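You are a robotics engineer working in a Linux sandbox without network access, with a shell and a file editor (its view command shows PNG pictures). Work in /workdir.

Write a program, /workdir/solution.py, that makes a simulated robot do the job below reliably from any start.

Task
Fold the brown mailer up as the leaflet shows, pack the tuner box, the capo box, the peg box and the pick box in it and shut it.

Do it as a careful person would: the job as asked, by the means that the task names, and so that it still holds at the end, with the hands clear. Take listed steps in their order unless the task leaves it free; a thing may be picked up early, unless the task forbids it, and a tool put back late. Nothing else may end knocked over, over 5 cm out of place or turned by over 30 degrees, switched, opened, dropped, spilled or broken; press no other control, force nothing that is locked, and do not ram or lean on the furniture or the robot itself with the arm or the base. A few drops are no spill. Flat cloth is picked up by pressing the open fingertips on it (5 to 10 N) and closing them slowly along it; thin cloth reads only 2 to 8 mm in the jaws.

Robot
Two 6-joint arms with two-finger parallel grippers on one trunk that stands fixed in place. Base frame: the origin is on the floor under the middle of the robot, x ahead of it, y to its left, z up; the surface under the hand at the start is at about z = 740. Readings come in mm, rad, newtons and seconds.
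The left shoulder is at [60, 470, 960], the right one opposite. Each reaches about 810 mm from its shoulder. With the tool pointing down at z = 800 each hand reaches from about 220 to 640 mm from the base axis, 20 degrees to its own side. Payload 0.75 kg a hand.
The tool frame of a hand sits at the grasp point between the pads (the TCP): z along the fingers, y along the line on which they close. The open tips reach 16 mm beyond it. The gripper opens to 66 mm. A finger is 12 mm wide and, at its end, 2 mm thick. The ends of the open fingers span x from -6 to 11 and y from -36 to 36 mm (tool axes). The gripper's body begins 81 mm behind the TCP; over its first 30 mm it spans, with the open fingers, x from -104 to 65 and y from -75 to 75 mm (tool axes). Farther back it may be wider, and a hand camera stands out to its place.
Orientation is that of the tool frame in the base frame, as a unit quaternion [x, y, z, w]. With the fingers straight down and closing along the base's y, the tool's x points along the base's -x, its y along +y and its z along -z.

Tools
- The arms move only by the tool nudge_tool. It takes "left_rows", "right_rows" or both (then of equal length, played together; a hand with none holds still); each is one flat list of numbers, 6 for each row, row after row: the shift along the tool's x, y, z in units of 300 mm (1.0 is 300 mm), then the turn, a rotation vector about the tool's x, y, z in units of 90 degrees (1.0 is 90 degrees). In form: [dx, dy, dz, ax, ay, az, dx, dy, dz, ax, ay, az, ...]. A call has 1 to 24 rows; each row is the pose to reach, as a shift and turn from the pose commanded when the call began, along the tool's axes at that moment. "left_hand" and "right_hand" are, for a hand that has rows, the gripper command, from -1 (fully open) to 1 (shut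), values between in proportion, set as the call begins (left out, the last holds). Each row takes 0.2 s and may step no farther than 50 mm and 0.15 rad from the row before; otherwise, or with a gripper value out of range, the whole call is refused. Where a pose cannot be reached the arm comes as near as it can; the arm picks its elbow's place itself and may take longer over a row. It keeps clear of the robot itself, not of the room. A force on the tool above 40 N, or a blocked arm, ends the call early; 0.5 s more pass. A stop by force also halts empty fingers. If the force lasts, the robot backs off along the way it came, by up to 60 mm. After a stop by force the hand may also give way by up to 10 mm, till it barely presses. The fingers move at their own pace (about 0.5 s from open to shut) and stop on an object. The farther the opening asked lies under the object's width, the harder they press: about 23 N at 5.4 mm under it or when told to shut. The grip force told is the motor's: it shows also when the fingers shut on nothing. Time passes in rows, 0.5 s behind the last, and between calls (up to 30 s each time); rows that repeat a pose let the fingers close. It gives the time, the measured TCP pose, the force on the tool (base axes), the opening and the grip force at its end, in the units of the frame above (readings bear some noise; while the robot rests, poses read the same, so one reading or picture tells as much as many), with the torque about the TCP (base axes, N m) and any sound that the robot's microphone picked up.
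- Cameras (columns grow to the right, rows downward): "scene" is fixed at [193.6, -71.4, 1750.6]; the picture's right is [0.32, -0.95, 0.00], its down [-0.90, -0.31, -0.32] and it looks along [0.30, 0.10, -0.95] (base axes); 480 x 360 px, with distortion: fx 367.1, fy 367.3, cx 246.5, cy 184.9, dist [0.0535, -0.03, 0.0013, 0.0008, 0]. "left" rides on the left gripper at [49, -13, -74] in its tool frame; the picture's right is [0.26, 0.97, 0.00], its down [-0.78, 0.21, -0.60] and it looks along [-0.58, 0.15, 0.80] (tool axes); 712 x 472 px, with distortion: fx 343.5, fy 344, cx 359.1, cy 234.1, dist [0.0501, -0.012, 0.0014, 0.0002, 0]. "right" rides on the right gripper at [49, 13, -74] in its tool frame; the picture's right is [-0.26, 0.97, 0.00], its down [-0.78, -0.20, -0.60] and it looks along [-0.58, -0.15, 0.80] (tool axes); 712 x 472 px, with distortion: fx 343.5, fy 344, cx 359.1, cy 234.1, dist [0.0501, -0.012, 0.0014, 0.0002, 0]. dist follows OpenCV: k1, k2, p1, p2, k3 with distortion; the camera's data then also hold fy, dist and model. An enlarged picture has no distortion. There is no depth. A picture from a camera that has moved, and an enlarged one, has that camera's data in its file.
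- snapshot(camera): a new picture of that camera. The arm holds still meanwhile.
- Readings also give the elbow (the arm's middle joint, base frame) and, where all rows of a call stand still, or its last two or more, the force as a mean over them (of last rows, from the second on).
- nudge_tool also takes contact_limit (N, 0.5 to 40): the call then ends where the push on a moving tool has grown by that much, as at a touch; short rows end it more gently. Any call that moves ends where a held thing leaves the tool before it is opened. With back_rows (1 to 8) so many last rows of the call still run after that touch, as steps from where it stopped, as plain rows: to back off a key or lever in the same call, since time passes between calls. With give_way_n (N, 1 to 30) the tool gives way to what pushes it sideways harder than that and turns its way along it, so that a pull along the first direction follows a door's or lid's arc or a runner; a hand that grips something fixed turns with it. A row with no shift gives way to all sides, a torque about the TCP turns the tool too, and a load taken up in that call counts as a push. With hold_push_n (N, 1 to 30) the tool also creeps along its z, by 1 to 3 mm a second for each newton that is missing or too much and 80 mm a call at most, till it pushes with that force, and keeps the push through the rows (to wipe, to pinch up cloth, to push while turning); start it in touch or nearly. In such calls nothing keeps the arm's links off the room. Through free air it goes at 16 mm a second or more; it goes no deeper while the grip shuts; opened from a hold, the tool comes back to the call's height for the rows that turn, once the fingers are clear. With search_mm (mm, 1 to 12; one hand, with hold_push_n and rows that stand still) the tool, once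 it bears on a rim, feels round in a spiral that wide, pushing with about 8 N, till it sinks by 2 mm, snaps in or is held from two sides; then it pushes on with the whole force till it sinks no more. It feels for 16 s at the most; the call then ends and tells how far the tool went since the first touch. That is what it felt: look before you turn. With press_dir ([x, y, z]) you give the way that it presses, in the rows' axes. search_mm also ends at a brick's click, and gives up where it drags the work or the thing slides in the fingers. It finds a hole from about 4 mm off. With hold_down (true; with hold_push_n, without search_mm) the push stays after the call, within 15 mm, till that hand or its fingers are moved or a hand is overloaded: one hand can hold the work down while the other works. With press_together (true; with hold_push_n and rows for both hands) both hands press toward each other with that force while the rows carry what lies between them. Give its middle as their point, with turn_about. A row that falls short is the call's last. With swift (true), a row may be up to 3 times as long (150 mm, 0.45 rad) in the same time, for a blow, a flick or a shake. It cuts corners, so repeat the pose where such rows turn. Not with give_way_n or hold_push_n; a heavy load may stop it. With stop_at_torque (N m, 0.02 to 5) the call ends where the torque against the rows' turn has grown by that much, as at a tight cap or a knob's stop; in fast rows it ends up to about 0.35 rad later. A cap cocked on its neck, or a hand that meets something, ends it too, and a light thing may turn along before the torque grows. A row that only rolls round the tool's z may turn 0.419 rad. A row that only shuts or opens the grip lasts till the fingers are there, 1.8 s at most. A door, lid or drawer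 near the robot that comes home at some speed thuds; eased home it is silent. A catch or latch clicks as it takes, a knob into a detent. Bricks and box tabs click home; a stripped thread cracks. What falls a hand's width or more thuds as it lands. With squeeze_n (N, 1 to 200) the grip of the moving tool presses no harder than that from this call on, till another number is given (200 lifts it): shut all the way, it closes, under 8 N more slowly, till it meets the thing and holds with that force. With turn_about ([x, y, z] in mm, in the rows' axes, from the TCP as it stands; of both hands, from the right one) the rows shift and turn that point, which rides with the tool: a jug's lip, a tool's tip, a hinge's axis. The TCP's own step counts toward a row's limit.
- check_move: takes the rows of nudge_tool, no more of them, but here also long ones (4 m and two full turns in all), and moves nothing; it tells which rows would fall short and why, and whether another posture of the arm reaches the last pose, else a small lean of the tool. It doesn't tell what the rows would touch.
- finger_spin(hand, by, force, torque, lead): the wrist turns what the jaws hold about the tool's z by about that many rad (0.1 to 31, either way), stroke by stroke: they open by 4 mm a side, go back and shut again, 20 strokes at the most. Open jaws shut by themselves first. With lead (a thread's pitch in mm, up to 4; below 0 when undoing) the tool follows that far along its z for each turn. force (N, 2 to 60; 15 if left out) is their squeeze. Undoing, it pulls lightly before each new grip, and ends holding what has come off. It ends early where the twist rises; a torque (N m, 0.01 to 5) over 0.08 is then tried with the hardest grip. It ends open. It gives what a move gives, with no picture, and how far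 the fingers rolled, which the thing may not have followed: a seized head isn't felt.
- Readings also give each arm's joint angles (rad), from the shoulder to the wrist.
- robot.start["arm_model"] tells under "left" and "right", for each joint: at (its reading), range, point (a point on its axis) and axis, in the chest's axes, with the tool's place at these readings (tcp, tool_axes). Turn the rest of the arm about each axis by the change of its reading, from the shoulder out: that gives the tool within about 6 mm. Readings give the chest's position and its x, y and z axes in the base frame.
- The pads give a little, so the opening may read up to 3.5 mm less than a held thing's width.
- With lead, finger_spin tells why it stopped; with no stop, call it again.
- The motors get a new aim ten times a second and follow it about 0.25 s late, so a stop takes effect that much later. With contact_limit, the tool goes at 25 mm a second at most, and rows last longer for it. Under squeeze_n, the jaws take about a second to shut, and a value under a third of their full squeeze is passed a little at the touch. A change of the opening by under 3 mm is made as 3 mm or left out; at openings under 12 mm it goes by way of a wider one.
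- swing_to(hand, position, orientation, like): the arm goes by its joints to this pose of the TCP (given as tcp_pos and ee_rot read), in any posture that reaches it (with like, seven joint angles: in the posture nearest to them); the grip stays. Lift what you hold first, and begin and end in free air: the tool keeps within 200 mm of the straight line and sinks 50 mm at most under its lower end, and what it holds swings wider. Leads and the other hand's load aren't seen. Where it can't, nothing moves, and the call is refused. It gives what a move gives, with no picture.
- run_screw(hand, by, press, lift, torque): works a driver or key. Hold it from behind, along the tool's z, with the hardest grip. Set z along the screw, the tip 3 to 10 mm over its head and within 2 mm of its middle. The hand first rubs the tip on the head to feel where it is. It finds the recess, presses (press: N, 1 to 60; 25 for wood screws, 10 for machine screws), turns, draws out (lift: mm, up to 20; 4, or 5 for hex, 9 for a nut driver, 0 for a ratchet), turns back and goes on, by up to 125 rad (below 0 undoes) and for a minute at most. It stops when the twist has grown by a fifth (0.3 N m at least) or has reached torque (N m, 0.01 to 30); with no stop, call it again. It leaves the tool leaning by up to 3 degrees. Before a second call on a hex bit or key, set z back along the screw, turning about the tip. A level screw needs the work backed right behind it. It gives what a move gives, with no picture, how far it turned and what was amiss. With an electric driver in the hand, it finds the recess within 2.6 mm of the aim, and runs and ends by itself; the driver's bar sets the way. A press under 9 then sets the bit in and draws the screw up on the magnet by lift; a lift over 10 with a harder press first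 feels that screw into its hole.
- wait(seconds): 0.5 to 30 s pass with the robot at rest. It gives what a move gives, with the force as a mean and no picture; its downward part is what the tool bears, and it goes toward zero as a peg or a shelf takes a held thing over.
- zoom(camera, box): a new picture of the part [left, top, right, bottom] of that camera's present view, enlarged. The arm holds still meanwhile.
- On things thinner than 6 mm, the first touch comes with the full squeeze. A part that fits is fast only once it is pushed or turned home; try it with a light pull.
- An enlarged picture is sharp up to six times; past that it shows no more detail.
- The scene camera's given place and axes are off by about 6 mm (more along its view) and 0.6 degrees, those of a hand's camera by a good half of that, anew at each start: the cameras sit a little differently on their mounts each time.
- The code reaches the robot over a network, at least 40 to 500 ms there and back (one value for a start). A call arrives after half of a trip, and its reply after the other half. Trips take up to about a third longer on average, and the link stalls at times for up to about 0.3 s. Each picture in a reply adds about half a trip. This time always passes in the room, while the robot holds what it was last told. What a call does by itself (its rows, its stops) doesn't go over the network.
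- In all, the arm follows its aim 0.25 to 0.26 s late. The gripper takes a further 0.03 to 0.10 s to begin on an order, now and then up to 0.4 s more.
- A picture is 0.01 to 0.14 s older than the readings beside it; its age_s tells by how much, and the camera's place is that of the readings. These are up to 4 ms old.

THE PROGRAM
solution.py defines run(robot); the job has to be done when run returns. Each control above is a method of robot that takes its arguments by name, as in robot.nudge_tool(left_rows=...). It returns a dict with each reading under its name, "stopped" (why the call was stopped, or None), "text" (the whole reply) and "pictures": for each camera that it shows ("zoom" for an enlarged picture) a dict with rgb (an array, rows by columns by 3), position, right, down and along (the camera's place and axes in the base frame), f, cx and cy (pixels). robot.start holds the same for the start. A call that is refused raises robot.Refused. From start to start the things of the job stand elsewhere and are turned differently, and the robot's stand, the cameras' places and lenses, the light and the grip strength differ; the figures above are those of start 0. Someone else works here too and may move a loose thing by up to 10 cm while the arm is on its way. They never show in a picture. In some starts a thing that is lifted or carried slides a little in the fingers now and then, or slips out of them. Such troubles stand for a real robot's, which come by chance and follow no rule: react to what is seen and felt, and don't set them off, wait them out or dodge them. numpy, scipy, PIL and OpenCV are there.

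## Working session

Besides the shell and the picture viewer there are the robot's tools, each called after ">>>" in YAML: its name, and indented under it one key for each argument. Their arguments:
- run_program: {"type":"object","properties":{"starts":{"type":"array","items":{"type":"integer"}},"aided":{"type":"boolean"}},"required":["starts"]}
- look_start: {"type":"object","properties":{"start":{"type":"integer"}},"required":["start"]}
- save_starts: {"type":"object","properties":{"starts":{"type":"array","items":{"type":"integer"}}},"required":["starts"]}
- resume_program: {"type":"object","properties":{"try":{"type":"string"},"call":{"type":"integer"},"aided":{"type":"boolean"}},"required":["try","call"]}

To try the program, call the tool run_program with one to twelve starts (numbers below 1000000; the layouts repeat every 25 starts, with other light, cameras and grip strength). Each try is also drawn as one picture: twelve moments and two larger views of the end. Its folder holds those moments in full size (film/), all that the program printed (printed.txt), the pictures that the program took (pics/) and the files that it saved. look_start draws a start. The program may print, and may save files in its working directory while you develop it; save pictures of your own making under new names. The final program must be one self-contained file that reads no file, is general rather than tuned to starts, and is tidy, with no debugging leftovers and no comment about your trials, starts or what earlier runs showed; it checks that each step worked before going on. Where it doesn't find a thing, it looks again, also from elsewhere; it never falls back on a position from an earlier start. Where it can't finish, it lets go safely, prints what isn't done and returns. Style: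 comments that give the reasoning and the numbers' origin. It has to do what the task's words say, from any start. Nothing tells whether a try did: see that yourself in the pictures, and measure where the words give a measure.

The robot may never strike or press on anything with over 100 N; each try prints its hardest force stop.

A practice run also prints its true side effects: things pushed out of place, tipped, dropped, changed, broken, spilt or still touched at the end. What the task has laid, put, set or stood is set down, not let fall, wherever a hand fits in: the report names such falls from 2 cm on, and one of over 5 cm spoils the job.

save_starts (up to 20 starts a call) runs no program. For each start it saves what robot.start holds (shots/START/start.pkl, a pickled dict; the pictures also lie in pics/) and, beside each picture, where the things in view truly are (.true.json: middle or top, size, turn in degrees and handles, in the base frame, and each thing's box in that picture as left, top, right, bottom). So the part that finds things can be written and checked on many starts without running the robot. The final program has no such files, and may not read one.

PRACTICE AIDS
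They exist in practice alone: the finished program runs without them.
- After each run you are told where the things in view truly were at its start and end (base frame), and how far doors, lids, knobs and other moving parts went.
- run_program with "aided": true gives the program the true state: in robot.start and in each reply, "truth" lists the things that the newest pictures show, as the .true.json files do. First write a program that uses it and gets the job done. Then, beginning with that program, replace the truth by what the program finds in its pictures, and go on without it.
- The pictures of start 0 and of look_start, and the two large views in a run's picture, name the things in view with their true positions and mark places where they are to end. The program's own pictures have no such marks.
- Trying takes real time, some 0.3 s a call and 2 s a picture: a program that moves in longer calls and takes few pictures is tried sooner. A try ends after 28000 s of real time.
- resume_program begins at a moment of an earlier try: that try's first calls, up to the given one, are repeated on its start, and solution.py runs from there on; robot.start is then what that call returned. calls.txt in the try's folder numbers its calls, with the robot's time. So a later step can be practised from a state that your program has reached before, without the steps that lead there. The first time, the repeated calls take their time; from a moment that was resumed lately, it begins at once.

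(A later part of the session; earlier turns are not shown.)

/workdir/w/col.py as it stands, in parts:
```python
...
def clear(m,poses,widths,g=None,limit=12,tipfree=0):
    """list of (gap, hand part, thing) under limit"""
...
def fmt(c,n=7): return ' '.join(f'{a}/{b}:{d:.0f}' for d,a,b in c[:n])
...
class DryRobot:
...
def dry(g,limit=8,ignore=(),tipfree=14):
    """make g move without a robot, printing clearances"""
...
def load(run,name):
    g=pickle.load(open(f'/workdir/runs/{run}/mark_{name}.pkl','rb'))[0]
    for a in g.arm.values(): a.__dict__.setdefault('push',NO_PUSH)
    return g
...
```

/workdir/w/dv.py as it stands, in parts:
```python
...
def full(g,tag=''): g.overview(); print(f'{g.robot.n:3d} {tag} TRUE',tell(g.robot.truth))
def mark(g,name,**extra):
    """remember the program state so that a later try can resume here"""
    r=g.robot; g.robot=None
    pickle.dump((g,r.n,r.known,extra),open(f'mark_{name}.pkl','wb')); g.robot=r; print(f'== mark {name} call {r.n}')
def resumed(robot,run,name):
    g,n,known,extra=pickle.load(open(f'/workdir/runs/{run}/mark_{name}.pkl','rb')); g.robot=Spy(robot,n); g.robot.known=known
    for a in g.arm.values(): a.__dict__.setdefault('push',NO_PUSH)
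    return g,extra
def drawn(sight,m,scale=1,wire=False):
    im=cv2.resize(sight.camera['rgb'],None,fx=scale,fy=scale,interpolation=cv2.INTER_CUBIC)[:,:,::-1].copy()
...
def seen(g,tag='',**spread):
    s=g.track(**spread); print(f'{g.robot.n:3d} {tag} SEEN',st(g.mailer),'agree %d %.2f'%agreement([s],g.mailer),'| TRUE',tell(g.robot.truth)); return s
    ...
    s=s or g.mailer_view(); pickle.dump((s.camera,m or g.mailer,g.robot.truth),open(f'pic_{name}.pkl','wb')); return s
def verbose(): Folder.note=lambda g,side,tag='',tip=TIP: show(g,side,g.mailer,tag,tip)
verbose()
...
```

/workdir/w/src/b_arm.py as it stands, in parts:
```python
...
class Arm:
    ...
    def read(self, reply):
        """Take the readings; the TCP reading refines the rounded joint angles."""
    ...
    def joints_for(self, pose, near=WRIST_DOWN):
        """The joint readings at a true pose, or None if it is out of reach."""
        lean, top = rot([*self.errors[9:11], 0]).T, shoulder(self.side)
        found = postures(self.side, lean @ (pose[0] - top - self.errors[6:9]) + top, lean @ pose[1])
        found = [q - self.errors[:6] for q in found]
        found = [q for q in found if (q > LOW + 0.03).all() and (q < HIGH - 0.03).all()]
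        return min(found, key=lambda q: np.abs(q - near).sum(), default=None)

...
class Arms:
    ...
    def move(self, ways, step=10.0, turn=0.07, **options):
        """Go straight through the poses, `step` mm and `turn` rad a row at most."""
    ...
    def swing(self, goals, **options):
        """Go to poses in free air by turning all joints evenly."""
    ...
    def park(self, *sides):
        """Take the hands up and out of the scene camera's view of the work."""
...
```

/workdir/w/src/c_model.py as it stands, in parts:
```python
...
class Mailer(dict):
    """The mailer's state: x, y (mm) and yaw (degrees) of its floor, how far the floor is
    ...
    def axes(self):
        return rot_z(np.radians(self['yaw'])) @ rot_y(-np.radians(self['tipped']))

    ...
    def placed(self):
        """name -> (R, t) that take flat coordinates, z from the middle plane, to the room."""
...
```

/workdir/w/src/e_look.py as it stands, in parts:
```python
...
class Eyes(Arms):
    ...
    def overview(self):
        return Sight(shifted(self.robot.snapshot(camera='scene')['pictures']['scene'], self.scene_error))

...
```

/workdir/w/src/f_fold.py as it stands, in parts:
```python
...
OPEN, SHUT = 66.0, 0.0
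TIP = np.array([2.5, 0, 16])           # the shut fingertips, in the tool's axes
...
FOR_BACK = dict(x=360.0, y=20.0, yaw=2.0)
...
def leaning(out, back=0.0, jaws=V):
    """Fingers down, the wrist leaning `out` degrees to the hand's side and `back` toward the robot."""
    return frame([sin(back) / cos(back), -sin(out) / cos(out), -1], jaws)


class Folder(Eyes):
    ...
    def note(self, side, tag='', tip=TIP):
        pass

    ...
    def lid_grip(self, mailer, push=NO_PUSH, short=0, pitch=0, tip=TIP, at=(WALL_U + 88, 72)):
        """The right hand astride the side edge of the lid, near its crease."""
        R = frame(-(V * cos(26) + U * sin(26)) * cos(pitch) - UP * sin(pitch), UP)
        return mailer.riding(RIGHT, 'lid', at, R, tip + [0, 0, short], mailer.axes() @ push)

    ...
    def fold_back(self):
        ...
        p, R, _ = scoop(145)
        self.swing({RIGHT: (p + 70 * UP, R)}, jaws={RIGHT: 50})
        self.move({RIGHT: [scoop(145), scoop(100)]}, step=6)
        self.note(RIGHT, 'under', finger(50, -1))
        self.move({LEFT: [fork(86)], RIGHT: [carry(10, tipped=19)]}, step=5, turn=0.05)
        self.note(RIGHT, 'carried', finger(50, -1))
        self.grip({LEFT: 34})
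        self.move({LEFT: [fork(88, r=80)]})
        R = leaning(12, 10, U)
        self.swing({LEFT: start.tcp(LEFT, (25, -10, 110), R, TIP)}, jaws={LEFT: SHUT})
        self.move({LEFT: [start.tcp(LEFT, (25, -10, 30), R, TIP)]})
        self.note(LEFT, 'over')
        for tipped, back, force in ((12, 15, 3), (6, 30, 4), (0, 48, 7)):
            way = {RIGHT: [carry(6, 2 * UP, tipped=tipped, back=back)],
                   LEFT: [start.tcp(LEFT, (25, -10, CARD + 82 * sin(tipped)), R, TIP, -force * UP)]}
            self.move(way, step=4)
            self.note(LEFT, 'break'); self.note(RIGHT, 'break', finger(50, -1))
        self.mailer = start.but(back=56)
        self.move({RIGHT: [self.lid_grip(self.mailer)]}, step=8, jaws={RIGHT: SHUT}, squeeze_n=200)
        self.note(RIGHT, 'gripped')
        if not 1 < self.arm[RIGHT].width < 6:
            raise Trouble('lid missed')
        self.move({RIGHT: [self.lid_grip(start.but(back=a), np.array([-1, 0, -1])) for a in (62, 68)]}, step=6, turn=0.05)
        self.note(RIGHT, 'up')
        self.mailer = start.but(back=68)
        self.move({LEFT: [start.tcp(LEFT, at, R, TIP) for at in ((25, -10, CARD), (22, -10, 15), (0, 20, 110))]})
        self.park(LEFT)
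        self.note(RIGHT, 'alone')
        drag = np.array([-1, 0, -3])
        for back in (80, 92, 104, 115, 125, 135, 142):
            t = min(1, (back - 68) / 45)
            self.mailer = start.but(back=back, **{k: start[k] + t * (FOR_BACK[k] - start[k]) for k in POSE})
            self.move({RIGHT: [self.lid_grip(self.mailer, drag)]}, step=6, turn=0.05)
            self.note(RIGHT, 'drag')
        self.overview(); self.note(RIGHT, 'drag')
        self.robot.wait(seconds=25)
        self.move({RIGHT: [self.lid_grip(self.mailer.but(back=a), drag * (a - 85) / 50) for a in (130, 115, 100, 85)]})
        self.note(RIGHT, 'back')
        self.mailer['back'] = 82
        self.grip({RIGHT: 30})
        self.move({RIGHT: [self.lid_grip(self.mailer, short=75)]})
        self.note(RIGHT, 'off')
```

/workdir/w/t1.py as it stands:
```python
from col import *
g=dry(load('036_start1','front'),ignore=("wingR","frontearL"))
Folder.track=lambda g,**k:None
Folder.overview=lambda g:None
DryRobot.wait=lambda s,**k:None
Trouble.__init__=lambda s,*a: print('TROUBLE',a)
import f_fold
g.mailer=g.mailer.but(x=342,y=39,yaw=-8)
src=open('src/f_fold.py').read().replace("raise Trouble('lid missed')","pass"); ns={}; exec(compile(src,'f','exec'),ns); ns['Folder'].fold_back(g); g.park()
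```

>>> run_program:
  starts: [12]
  aided: true

```text
start 12: the program ran to its end; ended at 353 s after 114 calls; force stops 0; side effects: none; picture: runs/039_start12/film.png
truly, at the start (base frame, mm): brown mailer middle [364.0, 46.0, 741.0], turned -64.0 degrees; tuner box middle [396.0, 298.0, 750.0], turned -52.0 degrees; brown mailer inside top [368.0, 48.0, 743.0], turned -64.0 degrees; capo box middle [679.0, 251.0, 749.0], turned -105.0 degrees; peg box middle [641.0, -289.0, 750.0], turned -62.0 degrees; pick box middle [402.0, -353.0, 749.0], turned -76.0 degrees; brown mailer right front ear middle [339.0, -92.0, 741.0], turned to -0.0 degrees (shut 90.0, open 0.0); brown mailer right inner wall middle [444.0, -120.0, 741.0], turned to 0.0 degrees (shut 90.0, open 0.0); brown mailer right wall top middle [431.0, -92.0, 741.0], turned to 0.0 degrees (shut 90.0, open 0.0); brown mailer right outer wall middle [417.0, -64.0, 741.0], turned to -0.0 degrees (shut 90.0, open 0.0); brown mailer right back ear middle [488.0, -21.0, 741.0], turned to 0.0 degrees (shut 90.0, open 0.0); brown mailer left outer wall middle [311.0, 156.0, 741.0], turned to -0.0 degrees (shut 90.0, open 0.0); brown mailer left wall top middle [297.0, 185.0, 741.0], turned to 0.0 degrees (shut 90.0, open 0.0); brown mailer front wall middle [289.0, 10.0, 741.0], turned to 0.0 degrees (shut 90.0, open 0.0); brown mailer left back ear middle [389.0, 185.0, 741.0], turned to 0.0 degrees (shut 90.0, open 0.0); brown mailer left front ear middle [240.0, 114.0, 741.0], turned to -0.0 degrees (shut 90.0, open 0.0)
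truly, at the end (base frame, mm): brown mailer middle [324.0, 12.0, 742.0], turned -89.0 degrees; tuner box middle [396.0, 298.0, 750.0], turned -52.0 degrees; brown mailer inside top [328.0, 12.0, 743.0], turned -89.0 degrees; capo box middle [679.0, 251.0, 749.0], turned -105.0 degrees; peg box middle [641.0, -289.0, 750.0], turned -62.0 degrees; pick box middle [402.0, -353.0, 749.0], turned -76.0 degrees; brown mailer left inner wall middle [322.0, 198.0, 742.0], turned to -0.0 degrees (shut 90.0, open 0.0); brown mailer left wall top middle [322.0, 166.0, 742.0], turned to 0.4 degrees (shut 90.0, open 0.0); brown mailer right inner wall middle [326.0, -173.0, 742.0], turned to -0.0 degrees (shut 90.0, open 0.0); brown mailer left front ear middle [261.0, 126.0, 768.0], turned to 0.1 degrees (shut 90.0, open 0.0); brown mailer left lid wing middle [437.0, 116.0, 822.0], turned to 0.3 degrees (shut 90.0, open 0.0); brown mailer left outer wall middle [323.0, 134.0, 742.0], turned to -0.0 degrees (shut 90.0, open 0.0); brown mailer right wall top middle [325.0, -141.0, 742.0], turned to 0.1 degrees (shut 90.0, open 0.0); brown mailer left back ear middle [402.0, 127.0, 754.0], turned to 0.4 degrees (shut 90.0, open 0.0); brown mailer right front ear middle [263.0, -103.0, 768.0], turned to 0.0 degrees (shut 90.0, open 0.0); brown mailer right lid wing middle [439.0, -89.0, 822.0], turned to 1.2 degrees (shut 90.0, open 0.0)
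truly, parts that move: brown mailer right front ear turns from 90 (shut) to 0 (open) degrees: -0 at the start, -0 to -0 on the way, 0 at the end; brown mailer right inner wall turns from 90 (shut) to 0 (open) degrees: 0 at the start, 0 to 0 on the way, -0 at the end; brown mailer right wall top turns from 90 (shut) to 0 (open) degrees: 0 at the start, 0 to 0.2 on the way, 0.1 at the end; brown mailer right outer wall turns from 90 (shut) to 0 (open) degrees: -0 at the start, -0 to 1 on the way, 0.3 at the end; brown mailer right back ear turns from 90 (shut) to 0 (open) degrees: 0 at the start, 0 to 0 on the way, 0 at the end; brown mailer left outer wall turns from 90 (shut) to 0 (open) degrees: -0 at the start, -0 to 1.6 on the way, -0 at the end; brown mailer left wall top turns from 90 (shut) to 0 (open) degrees: 0 at the start, 0 to 0.6 on the way, 0.4 at the end; brown mailer front wall turns from 90 (shut) to 0 (open) degrees: 0 at the start, 0 to 130.3 on the way, 76 at the end
.  0.1 3.3] F [-1.  1. -6.] w 50.8 sq 1.4 back=12 front=77 lid=3 outerL=1 wingR=1 @354,40,-9 z754 tilt13
 94 break l tip [26.7 -9.5  5.3] lag [-0.9 -0.5 -2.2] F [1. 1. 8.] w 0.0 sq 16.2 back=26 front=77 lid=4 outerL=2 wingR=1 @353,40,-9 z748 tilt7
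 94 break r tip [130.4 -68.9  39. ] lag [2.1 0.7 5.3] F [ 4.  3. -8.] w 51.0 sq 1.7 back=26 front=77 lid=4 outerL=2 wingR=1 @353,40,-9 z748 tilt7
 95 break l tip [24.  -9.2  4.8] lag [ 1.  -0.8 -1.8] F [-2.  2. 11.] w 0.0 sq 16.5 back=45 front=77 lid=4 wingR=1 @352,41,-10
 95 break r tip [118.7 -69.1  64.7] lag [-3.2  0.9  1.2] F [ 4.  2. -4.] w 50.7 sq 1.3 back=45 front=77 lid=4 wingR=1 @352,41,-10
 96 gripped r tip [107.2 -72.2  76.1] lag [-2.5  0.2 -1.6] F [-3. -1.  0.] w 2.2 sq 21.1 back=53 front=77 lid=4 wingR=1 @350,40,-11
 97 up r tip [ 91.6 -72.9  84.9] lag [-3.1  0.9 -1.8] F [5. 5. 0.] w 2.2 sq 21.5 back=62 front=77 lid=6 wingR=1 @350,40,-12
 99 alone r tip [ 85.9 -72.   83.3] lag [ 2.6 -0.  -0.2] F [1. 1. 1.] w 2.1 sq 21.3 back=57 lid=9 outerR=1 wingR=1 @335,39,-9 z743 tilt1
100 drag r tip [ 65.9 -71.7  83.4] lag [ 4.9 -0.3  4.8] F [4. 3. 1.] w 2.2 sq 20.8 back=56 lid=20 wingR=1 @323,33,-6 z742 tilt1
101 drag r tip [ 46.5 -71.2  84. ] lag [ 6.  -0.8  5.4] F [2. 3. 0.] w 2.2 sq 21.3 back=55 front=76 lid=33 outerR=1 wingR=1 @314,27,-3 z743 tilt1
102 drag r tip [ 28.7 -71.1  81.4] lag [ 5.5 -0.9  5.4] F [-1.  0.  3.] w 2.2 sq 20.9 back=52 front=76 lid=49 outerR=1 wingR=1 @305,19,0 z743 tilt1
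103 drag r tip [ 13.7 -71.7  76.1] lag [ 4.6 -0.3  5.2] F [1. 1. 2.] w 2.1 sq 21.5 back=47 front=76 lid=66 wingR=1 @296,10,3 z743 tilt1
104 drag r tip [  2.  -73.5  68.3] lag [3.  1.5 5.3] F [ 0. -0.  2.] w 2.0 sq 21.1 back=42 front=76 lid=83 wingR=1 @285,6,3
105 drag r tip [ -9.4 -73.   58. ] lag [2.7 1.  5.7] F [1. 1. 2.] w 2.0 sq 21.3 back=33 front=76 lid=101 wingR=1 @274,6,3
106 drag r tip [-14.7 -73.   51.2] lag [0.8 1.  4.4] F [ 3. -0.  1.] w 2.0 sq 21.4 back=29 front=76 lid=112 wingR=1 @269,6,3
107 drag r tip [-14.7 -73.   51.2] lag [0.8 1.  4.4] F [ 3. -0.  1.] w 2.0 sq 21.4 back=29 front=76 lid=112 wingR=1 @269,6,3
109 back r tip [ 63.7 -73.5  88.6] lag [-0.5  1.5  0.5] F [-2. -1. -1.] w 2.0 sq 21.2 back=27 lid=50 wingR=1 @324,12,1 z754 tilt9
111 off r tip [  73.5 -140.2  118.8] lag [-1.2  0.8  2.4] F [ 4.  1. -2.] w 30.0 sq 0.1 back=27 front=76 lid=54 wingR=1 @324,12,1
113  SEEN x=350.7 y=16.4 yaw=-0.8 front=83 back=81 agree 391 0.16 | TRUE wingR=1 @324,12,1
114  TRUE wingR=1 @324,12,1
== mark walls call 114
```

```bash
cd /workdir/w
cat > t2.py <<'E'
from col import *
g=load('039_start12','front'); m=Mailer(x=348,y=40,yaw=-10); np.set_printoptions(precision=2)
for u in (15,25):
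 for out,back in ((10,25),(10,32),(20,30),(0,32)):
  for J,nm in ((V,'+V'),(-V,'-V')):
    R=leaning(out,back,J); p=m.tcp(LEFT,(u,-10,CARD),R,TIP); k=m.but(front=77,back=102)
    c=[x for x in clear(k,{LEFT:p,RIGHT:g.lid_grip(k)},{LEFT:0,RIGHT:3},g,16,14) if x[1][0]=='L' and x[2] not in('floor','table')]
    print(u,out,back,nm,fmt(c,5),g.arm[LEFT].joints_for(p))
E
python t2.py
```

```text
15 10 25 +V Ldummy/lid:-25 Ldummy/flap:-25 Lcam/front:-2 [ 1.06  0.7   1.66 -0.54  0.4   1.29]
15 10 25 -V Lcam/lid:-5 [ 1.07  0.7   1.67 -0.56  0.39 -1.83]
15 10 32 +V Ldummy/lid:-19 Ldummy/flap:-19 Lcam/front:-8 Lf+/front:11 Lf-/front:11 [ 1.1   0.7   1.71 -0.94  0.38  1.69]
15 10 32 -V Lcam/lid:3 Ldummy/deck:9 Lf+/front:10 Lf-/front:10 Lbar/front:14 [ 1.11  0.7   1.72 -0.97  0.38 -1.41]
15 20 30 +V Ldummy/lid:-24 Ldummy/flap:-23 Lcam/front:-10 L/wrist-singular:0 Lf+/front:14 [ 1.04  0.67  1.8  -1.08  0.16  1.79]
15 20 30 -V Lcam/lid:-1 L/wrist-singular:0 Ldummy/front:12 Lmotor/front:12 Lf+/front:13 [ 1.05  0.67  1.81 -1.14  0.16 -1.28]
15 0 32 +V Ldummy/lid:-19 Ldummy/flap:-19 Lcam/front:-9 Lf-/front:11 Lf+/front:11 [ 1.15  0.76  1.59 -0.81  0.6   1.59]
15 0 32 -V Lcam/lid:5 Ldummy/deck:5 Lf+/front:10 Lf-/front:10 Lbar/front:14 [ 1.16  0.76  1.6  -0.83  0.59 -1.53]
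25 10 25 +V Ldummy/flap:-25 Ldummy/lid:-25 Lcam/front:-3 Lf+/lid:13 Lf-/lid:14 [ 1.04  0.72  1.62 -0.51  0.41  1.24]
25 10 25 -V Lcam/lid:-14 Lf-/lid:14 Ldummy/front:14 Lf+/lid:15 Lf-/back:15 [ 1.05  0.72  1.64 -0.53  0.4  -1.87]
25 10 32 +V Ldummy/lid:-25 Ldummy/flap:-25 Lcam/front:-13 [ 1.09  0.72  1.68 -0.91  0.38  1.64]
25 10 32 -V Lcam/lid:-4 Ldummy/front:11 [ 1.09  0.72  1.7  -0.94  0.38 -1.46]
25 20 30 +V Ldummy/lid:-25 Ldummy/flap:-25 Lcam/front:-11 L/wrist-singular:0 [ 1.02  0.68  1.77 -0.98  0.15  1.68]
25 20 30 -V Lcam/lid:-8 L/wrist-singular:0 Ldummy/front:4 [ 1.03  0.68  1.78 -1.05  0.15 -1.39]
25 0 32 +V Ldummy/lid:-25 Ldummy/flap:-25 Lcam/front:-14 [ 1.13  0.77  1.56 -0.8   0.6   1.56]
25 0 32 -V Lcam/lid:-3 Ldummy/deck:15 Ldummy/front:15 [ 1.14  0.77  1.57 -0.81  0.6  -1.56]
```

```bash
cd /workdir/w; python - <<'E'
s=open('src/f_fold.py').read()
s=s.replace("R = leaning(12, 10, U)","R = leaning(8, 27, -V)").replace("(25, -10, ","(15, -10, ").replace("CARD + 82 * sin(tipped)","CARD + 72 * sin(tipped)")
s=s.replace("(12, 15, 3), (6, 30, 4), (0, 48, 7)","(12, 15, 5), (6, 30, 7), (0, 48, 9)")
a=s.index("        self.move({RIGHT: [self.lid_grip(start.but(back=a)"); b=s.index("        self.overview(); self.note")
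s=s[:a]+'''        for a, f in ((66, 1), (76, 2), (86, 4), (96, 6)):
            self.mailer = start.but(back=a)
            self.move({RIGHT: [self.lid_grip(self.mailer, np.array([-2.5, 1, -f]))],
                       LEFT: [start.tcp(LEFT, (15, -10, CARD), R, TIP, np.array([1, -1, -9]))]}, step=6, turn=0.05)
            self.note(RIGHT, 'up')
        drag = np.array([-2, 0, -6])
        self.move({RIGHT: [self.lid_grip(self.mailer, drag)],
                   LEFT: [start.tcp(LEFT, at, R, TIP) for at in ((15, -10, CARD), (11, -10, 15), (-20, 20, 120))]})
        self.park(LEFT)
        self.note(RIGHT, 'alone')
        for back in (106, 116, 126, 135, 142):
            t = min(1, (back - 96) / 30)
            self.mailer = start.but(back=back, **{k: start[k] + t * (FOR_BACK[k] - start[k]) for k in ('y', 'yaw')})
            self.move({RIGHT: [self.lid_grip(self.mailer, drag)]}, step=6, turn=0.05)
            self.note(RIGHT, 'drag')
'''+s[b:]
open('src/f_fold.py','w').write(s)
E
sed -i "s/036_start1/039_start12/; /^g.mailer=/d" t1.py; python t1.py | sed 's/Rf.\/lid:[-0-9@]* //g' | tail -22; grep mark ../runs/039_start12/printed.txt; head -8 ../runs/039_start12/printed.txt;  cat > ../solution.py <<'E'
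import sys
sys.path.insert(0,'/workdir/w')
from col import *
def run(robot):
    g,_=resumed(robot,'039_start12','front')
    g.fold_back(); g.park(); seen(g,x=15,y=15,yaw=6,back=10,lid=10,front=8); full(g); mark(g,'walls')
E
```

```text
fold_back:159 n=8   
fold_back:161 n=15   
fold_back:162 n=9   
fold_back:167 n=4   
fold_back:167 n=3   
fold_back:167 n=4   
fold_back:170 n=2   
fold_back:176 n=4   
fold_back:176 n=4   
fold_back:176 n=4   
fold_back:176 n=4 Lcam/lid:5@0   
fold_back:180 n=16 Lcam/lid:5@0   
fold_back:182 n=32   
fold_back:187 n=4   
fold_back:187 n=4   
fold_back:187 n=4   
fold_back:187 n=4   
fold_back:187 n=3 Rf-/frontearR:4@2 Rbar/table:5@2 Rdummy/innerR:6@2 Rdummy/table:8@2   
fold_back:191 n=15 Rdummy/innerR:7@0   
fold_back:194 n=3    
fold_back:195 n=8    
<module>:8 n=20    
== mark cal call 46
== mark flat call 62
== mark front call 82
== mark walls call 114
== mark cal call 46
 54  SEEN x=358.9 y=41.6 yaw=-3.3 agree 334 0.99 | TRUE  @363,37,-4
 62  SEEN x=354.7 y=42.3 yaw=-7.3 agree 334 0.98 | TRUE  @359,38,-8
== mark flat call 62
 64 down l tip [-86.   62.1   2. ] lag [ 1.8 -2.1 -0.5] F [-2.  1. 24.] w 65.1 sq 0.0  @359,38,-8
 66 pinched l tip [-82.7  62.4   2.3] lag [-1.5 -2.4 -0.7] F [-2.  3. 21.] w 58.1 sq 7.0  @358,38,-8
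 68 up l tip [-68.5  62.1  25.8] lag [-1.8 -2.1  1.5] F [-0. -5. 24.] w 55.9 sq 7.2 front=55 @360,37,-8
 70 level l tip [-84.5  61.1   2.3] lag [-1.2 -1.1 -0.7] F [ 3. -2. 19.] w 64.3 sq 1.2 front=25 @361,36,-8
```

>>> resume_program:
  try: "runs/039_start12"
  call: 82
  aided: true

```text
start 12: the program ran to its end; ended at 360 s after 34 calls; force stops 0; side effects: none; picture: runs/040_start12/film.png
truly, at the start (base frame, mm): brown mailer middle [364.0, 46.0, 741.0], turned -64.0 degrees; tuner box middle [396.0, 298.0, 750.0], turned -52.0 degrees; brown mailer inside top [368.0, 48.0, 743.0], turned -64.0 degrees; capo box middle [679.0, 251.0, 749.0], turned -105.0 degrees; peg box middle [641.0, -289.0, 750.0], turned -62.0 degrees; pick box middle [402.0, -353.0, 749.0], turned -76.0 degrees; brown mailer right front ear middle [339.0, -92.0, 741.0], turned to -0.0 degrees (shut 90.0, open 0.0); brown mailer right inner wall middle [444.0, -120.0, 741.0], turned to 0.0 degrees (shut 90.0, open 0.0); brown mailer right wall top middle [431.0, -92.0, 741.0], turned to 0.0 degrees (shut 90.0, open 0.0); brown mailer right outer wall middle [417.0, -64.0, 741.0], turned to -0.0 degrees (shut 90.0, open 0.0); brown mailer right back ear middle [488.0, -21.0, 741.0], turned to 0.0 degrees (shut 90.0, open 0.0); brown mailer left outer wall middle [311.0, 156.0, 741.0], turned to -0.0 degrees (shut 90.0, open 0.0); brown mailer left wall top middle [297.0, 185.0, 741.0], turned to 0.0 degrees (shut 90.0, open 0.0); brown mailer front wall middle [289.0, 10.0, 741.0], turned to 0.0 degrees (shut 90.0, open 0.0); brown mailer left back ear middle [389.0, 185.0, 741.0], turned to 0.0 degrees (shut 90.0, open 0.0); brown mailer left front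 ear middle [240.0, 114.0, 741.0], turned to -0.0 degrees (shut 90.0, open 0.0)
truly, at the end (base frame, mm): brown mailer middle [347.0, 18.0, 741.0], turned -89.0 degrees; tuner box middle [396.0, 298.0, 750.0], turned -52.0 degrees; brown mailer inside top [351.0, 18.0, 743.0], turned -89.0 degrees; capo box middle [679.0, 251.0, 749.0], turned -105.0 degrees; peg box middle [641.0, -289.0, 750.0], turned -62.0 degrees; pick box middle [402.0, -353.0, 749.0], turned -76.0 degrees; brown mailer left lid wing middle [410.0, 122.0, 853.0], turned to 0.3 degrees (shut 90.0, open 0.0); brown mailer left inner wall middle [343.0, 204.0, 742.0], turned to -0.1 degrees (shut 90.0, open 0.0); brown mailer left wall top middle [344.0, 172.0, 742.0], turned to 0.3 degrees (shut 90.0, open 0.0); brown mailer left front ear middle [283.0, 132.0, 768.0], turned to 0.1 degrees (shut 90.0, open 0.0); brown mailer right inner wall middle [350.0, -167.0, 743.0], turned to -0.0 degrees (shut 90.0, open 0.0); brown mailer left back ear middle [406.0, 134.0, 768.0], turned to -8.4 degrees (shut 90.0, open 0.0); brown mailer left outer wall middle [345.0, 140.0, 742.0], turned to 0.0 degrees (shut 90.0, open 0.0); brown mailer right lid wing middle [414.0, -83.0, 853.0], turned to -0.2 degrees (shut 90.0, open 0.0); brown mailer right wall top middle [350.0, -135.0, 742.0], turned to 0.1 degrees (shut 90.0, open 0.0); brown mailer right front ear middle [287.0, -97.0, 768.0], turned to 0.0 degrees (shut 90.0, open 0.0)
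truly, parts that move: brown mailer right front ear turns from 90 (shut) to 0 (open) degrees: -0 at the start, -0 to -0 on the way, 0 at the end; brown mailer right inner wall turns from 90 (shut) to 0 (open) degrees: 0 at the start, 0 to 0 on the way, -0 at the end; brown mailer right wall top turns from 90 (shut) to 0 (open) degrees: 0 at the start, 0 to 0.2 on the way, 0.1 at the end; brown mailer right outer wall turns from 90 (shut) to 0 (open) degrees: -0 at the start, -0.1 to 1 on the way, 0.8 at the end; brown mailer right back ear turns from 90 (shut) to 0 (open) degrees: 0 at the start, -19.7 to 0 on the way, -8.4 at the end; brown mailer left outer wall turns from 90 (shut) to 0 (open) degrees: -0 at the start, -0 to 2.1 on the way, 0 at the end; brown mailer left wall top turns from 90 (shut) to 0 (open) degrees: 0 at the start, 0 to 0.6 on the way, 0.3 at the end; brown mailer front wall turns from 90 (shut) to 0 (open) degrees: 0 at the start, 0 to 130.3 on the way, 76.5 at the end
=2 wingR=1 @355,40,-9 z754 tilt13
 94 break l tip [14.5 -8.8  2.3] lag [ 1.2 -1.2  0.8] F [0. 0. 9.] w 0.0 sq 16.8 back=33 front=77 lid=4 outerL=1 wingR=1 @356,40,-9 z745 tilt4
 94 break r tip [131.3 -69.2  38.6] lag [1.2 1.1 5.6] F [-2. -0. -5.] w 50.8 sq 1.4 back=33 front=77 lid=4 outerL=1 wingR=1 @356,40,-9 z745 tilt4
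 95 break l tip [13.1 -8.4  5.4] lag [ 1.9 -1.6 -2.4] F [-7.  8. 19.] w 0.0 sq 16.2 back=47 front=77 lid=5 wingR=1 @355,41,-9
 95 break r tip [119.3 -69.5  65. ] lag [-3.8  1.3  0.9] F [ 6.  4. -6.] w 50.8 sq 1.5 back=47 front=77 lid=5 wingR=1 @355,41,-9
 96 gripped r tip [109.1 -71.6  77. ] lag [-4.4 -0.4 -2.6] F [-1. -0. -0.] w 2.1 sq 20.9 back=55 front=77 lid=2 wingR=1 @354,40,-10
 97 up r tip [ 95.7 -73.4  84.2] lag [-4.4  1.4 -2.3] F [7. 1. 2.] w 2.2 sq 21.0 back=64 front=77 lid=4 wingR=1 @354,39,-11
 98 up r tip [ 79.3 -72.9  89.5] lag [-2.5  0.9 -2.6] F [7. 3. 4.] w 2.5 sq 21.1 back=74 front=77 lid=4 wingR=1 @354,39,-11
 99 up r tip [ 59.2 -71.7  92.4] lag [ 2.4 -0.3 -3.2] F [ 4. -0.  8.] w 2.7 sq 21.0 back=88 front=77 lid=2 wingR=1 @354,39,-11
100 up r tip [ 39.9 -70.7  90.4] lag [ 6.4 -1.3 -1.4] F [ 1. -2.  9.] w 2.8 sq 21.0 back=101 front=77 @354,39,-11
103 alone r tip [ 40.8 -70.6  90.5] lag [ 5.5 -1.4 -1.5] F [-1. -3. 13.] w 2.7 sq 20.8 back=101 front=77 @354,39,-11
104 drag r tip [ 18.9 -66.5  86.3] lag [12.4 -5.5 -0.2] F [-3. -1. 11.] w 2.4 sq 21.2 back=111 front=77 lid=-2 @344,35,-5
105 drag r tip [ -3.7 -61.9  76.4] lag [ 20.6 -10.1   4.2] F [-2.  2.  9.] w 2.7 sq 21.0 back=126 front=77 lid=-6 @339,32,-1
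106 drag r tip [-14.4 -63.5  66. ] lag [18.1 -8.5  6.7] F [2. 4. 4.] w 2.7 sq 21.2 back=136 backearR=-2 front=77 lid=-6 @338,23,4
107 drag r tip [-20.6 -64.9  59.6] lag [13.9 -7.1  4.2] F [3. 5. 5.] w 2.7 sq 20.7 back=140 backearR=-7 front=77 @337,22,4
108 drag r tip [-25.  -65.9  54. ] lag [11.2 -6.1  1.6] F [3. 5. 7.] w 2.7 sq 20.3 back=143 backearR=-14 front=77 lid=4 @336,21,5
109 drag r tip [-25.  -65.9  54. ] lag [11.2 -6.1  1.6] F [3. 5. 7.] w 2.7 sq 20.3 back=143 backearR=-14 front=77 lid=4 @336,21,5
111 back r tip [ 62.3 -69.6  91.8] lag [ 0.9 -2.4 -2.6] F [-1.  0.  2.] w 2.0 sq 21.1 back=85 backearR=-8 front=76 outerR=1 @347,18,1 z743 tilt1
113 off r tip [  71.7 -139.5  120. ] lag [0.6 0.1 1.2] F [ 1.  1. -2.] w 30.0 sq 0.2 back=85 backearR=-8 front=76 @347,18,1
115  SEEN x=343.8 y=23.0 yaw=1.7 front=83 back=84 lid=1 agree 388 0.74 | TRUE backearL=-8 @347,18,1
116  TRUE backearL=-8 @347,18,1
== mark walls call 116
```

```bash
cd /workdir/w
cat > src/g_sides.py <<'E'
from f_fold import *
# --------------------------------------------------------------------------
# The ears and the rolled side walls.
# --------------------------------------------------------------------------


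def spot(panel, flat, **angles):
    """Where a point of the flat blank gets to at these fold angles, in the mailer's axes."""
    R, t = Mailer(angles).placed()[panel]
    return R @ flat + t - TABLE * UP


class Sides(Folder):

    def pin(self, side):
        """Hold the mailer down in the middle of its floor."""
        R = leaning(30, 8, -V)
        self.swing({side: self.at(side, (-10, 50, 130), R)}, jaws={side: SHUT})
        self.move({side: [self.at(side, (0, 10, z), R, push=-f * UP) for z, f in ((15, 0), (CARD, 0), (CARD, 9))]})

    def unpin(self, side):
        R = leaning(30, 8, -V)
        self.move({side: [self.at(side, at, R) for at in ((0, 10, CARD), (0, 12, 15), (-10, 50, 130))]}, step=15)

    def fold_ear(self, side, wall):
        sign = -1 if wall == 'front' else 1
        ear = wall + 'ear'

        def pose(angle, out, back, gap=3, push=0, up=0):
            flat = np.array([sign * (WALL_U + 22), EAR_V + 37, -CARD / 2 - gap])
            angles = {wall: self.mailer[wall], ear + 'L': angle}
            at = spot(ear + 'L', flat, **angles)
            return self.at(side, at + up * UP, leaning(out, back, -V), push=push * (spot(ear + 'L', flat + UP, **angles) - at))

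        if wall == 'front':
            leans = (0, 35, 0), (45, 35, 0), (90, 35, 0), (130, 30, -10), (165, 25, -15)
        else:
            leans = (0, 50, -20), (45, 50, -10), (90, 45, 0), (130, 40, 15), (165, 35, 25)
        angles, outs, backs = np.array(leans).T
        first = pose(0, outs[0], backs[0], gap=24)
        self.swing({side: (first.p - 70 * first.R[:, 2], first.R)}, jaws={side: SHUT})
        self.move({side: [first]})
        self.note(side, 'at ear')
        for a in np.linspace(0, 165, 9):
            self.mailer[ear + TAG[side]] = a
            self.move({side: [pose(a, np.interp(a, angles, outs), np.interp(a, angles, backs), push=1.5)]}, step=8)
            self.note(side, 'ear')
        self.mailer[ear + TAG[side]] = 85
        self.move({side: [pose(a, np.interp(a, angles, outs), np.interp(a, angles, backs)) for a in (145, 120, 95, 70)]})
        p, R, _ = self.arm[side].aim()
        self.move({side: [(p - 70 * R[:, 2], R)]}, step=15)

    def fold_ears(self, side):
        self.pin(-side)
        self.fold_ear(side, 'front')
        self.fold_ear(side, 'back')
        self.unpin(-side)
        self.park()
E
sed -i 's/^def verbose(): Folder.note/def verbose(): Folder.note/' dv.py; cat >> dv.py <<'E'
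TOP=[c for c in list(globals().values()) if isinstance(c,type) and issubclass(c,Folder)][-1]
_resumed=resumed
def resumed(robot,run,name):
    g,e=_resumed(robot,run,name); g.__class__=TOP; return g,e
E
sed -i "s/^    for a in g.arm.values(): a.__dict__.setdefault('push',NO_PUSH)\n    return g$/&/" col.py; python - <<'E'
s=open('col.py').read()
s=s.replace("""    for a in g.arm.values(): a.__dict__.setdefault('push',NO_PUSH)
    return g
""","""    g.__class__=TOP; Folder.track=lambda g,**k:None; Folder.overview=lambda g:None; DryRobot.wait=lambda s,**k:None
    return g
""")
open('col.py','w').write(s)
E
cat > t1.py <<'E'
from col import *
g=dry(load('040_start12','walls'),ignore=('floor',),tipfree=8); g.mailer.update(front=77,back=85,lid=0)
g.fold_ears(LEFT)
E
python t1.py
```

```text
pin:18 n=32    
pin:19 n=17 Rcam/lid:4@14 Rcam/wingR:5@14 Rf+/table:6@14 Rcam/back:7@14   
fold_ear:41 n=33 Rcam/lid:4@0 Rcam/wingR:5@0 Rf+/table:6@0 Rcam/back:7@0  q4=0.02 
fold_ear:42 n=7 Ldummy/deck:0@6 Lf+/frontearL:3@6 Rcam/lid:4@0 Lf-/frontearL:4@6 Rcam/wingR:5@0 Rf+/table:6@0   
fold_ear:46 n=3 Lf+/frontearL:-6@2 Lf-/frontearL:-5@2 Ldummy/deck:2@0 Rcam/lid:4@0 Rcam/wingR:5@0 Rf+/table:6@0   
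fold_ear:46 n=2 Lf+/frontearL:-6@1 Lf-/frontearL:-4@1 Rcam/lid:4@0 Rcam/wingR:5@0 Rf+/table:6@0 Ldummy/deck:7@0   
fold_ear:46 n=2 Lf+/frontearL:-6@1 Lf-/frontearL:-1@1 Rcam/lid:4@0 Rcam/wingR:5@0 Rf+/table:6@0 Rcam/back:7@0   
fold_ear:46 n=2 Lf+/frontearL:-3@1 Lf-/frontearL:2@1 Rcam/lid:4@0 Rcam/wingR:5@0 Rf+/table:6@0 Rcam/back:7@0   
fold_ear:46 n=2 Lf+/frontearL:1@1 Rcam/lid:4@0 Rcam/wingR:5@0 Rf+/table:6@0 Rcam/back:7@0   
fold_ear:46 n=2 Lf+/frontearL:2@1 Rcam/lid:4@0 Rcam/wingR:5@0 Rf+/table:6@0 Rcam/back:7@0 Lf-/frontearL:8@1   
fold_ear:46 n=2 Lf+/frontearL:1@1 Rcam/lid:4@0 Lf-/frontearL:5@1 Rcam/wingR:5@0 Rf+/table:6@0 Rcam/back:7@0   
fold_ear:46 n=2 Lf+/frontearL:-1@1 Lf-/frontearL:2@1 Rcam/lid:4@0 Rcam/wingR:5@0 Rf+/table:6@0 Rcam/back:7@0   
fold_ear:46 n=2 Lf+/frontearL:-1@1 Lf-/frontearL:-0@1 Rcam/lid:4@0 Rcam/wingR:5@0 Rf+/table:6@0 Lf-/front:6@1   
fold_ear:49 n=8 Lf-/frontearL:-9@2 Lf+/frontearL:-4@4 Rcam/lid:4@0 Rcam/wingR:5@0 Rf+/table:6@0 Rcam/back:7@0   
fold_ear:51 n=5 Rcam/lid:4@0 Rcam/wingR:5@0 Rf+/table:6@0 Rcam/back:7@0   
fold_ear:41 n=62 Rcam/lid:4@0 Rcam/wingR:5@0 Rf+/table:6@0 Rcam/back:7@0  q4=0.01 
fold_ear:42 n=8 Rcam/lid:4@0 Rcam/wingR:5@0 Rf+/table:6@0 Rcam/back:7@0   
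fold_ear:46 n=3 Lf+/backearL:-5@2 Lf-/backearL:-5@2 Rcam/lid:4@0 Rcam/wingR:5@0 Rf+/table:6@0 Rcam/back:7@0   
fold_ear:46 n=2 Lf+/backearL:-3@1 Lf-/backearL:-2@1 Rcam/lid:4@0 Rcam/wingR:5@0 Rf+/table:6@0 Rcam/back:7@0   
fold_ear:46 n=2 Lf+/backearL:-1@1 Lf-/backearL:1@1 Rcam/lid:4@0 Rcam/wingR:5@0 Rf+/table:6@0 Rcam/back:7@0   
fold_ear:46 n=2 Lf+/backearL:1@1 Lbar/wingL:3@0 Rcam/lid:4@0 Rcam/wingR:5@0 Lf-/backearL:6@1 Rf+/table:6@0   
fold_ear:46 n=2 Rcam/lid:4@0 Lf+/backearL:4@1 Rcam/wingR:5@0 Rf+/table:6@0 Rcam/back:7@0 Lf+/wingL:8@0   
fold_ear:46 n=2 Lf+/backearL:3@1 Rcam/lid:4@0 Rcam/wingR:5@0 Rf+/table:6@0 Rcam/back:7@0   
fold_ear:46 n=3 Lcam/wingL:-4@2 Lf+/backearL:1@2 Rcam/lid:4@0 Lf-/backearL:4@2 Rcam/wingR:5@0 Rf+/table:6@0   
fold_ear:46 n=2 Lcam/wingL:-9@1 Lf+/backearL:1@1 Lf-/backearL:2@1 Rcam/lid:4@0 Rcam/wingR:5@0 Rf+/table:6@0  q4=0.23 
fold_ear:46 n=2 Lcam/wingL:-10@1 Lf-/backearL:-0@1 Lf+/backearL:0@1 Rcam/lid:4@0 Rcam/wingR:5@0 Lf-/back:5@1 JUMP0.33 q4=0.13 
fold_ear:49 n=10 Lf-/backearL:-10@0 Lcam/wingL:-10@0 Lf+/backearL:-6@6 Rcam/lid:4@0 Rcam/wingR:5@0 Rf+/table:6@0  q4=0.17 
fold_ear:51 n=5 Rcam/lid:4@0 Rcam/wingR:5@0 Rf+/table:6@0 Rcam/back:7@0   
unpin:23 n=12 Rcam/lid:4@0 Rcam/wingR:5@0 Rf+/table:6@0 Rcam/back:7@0   
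fold_ears:58 n=34    
```

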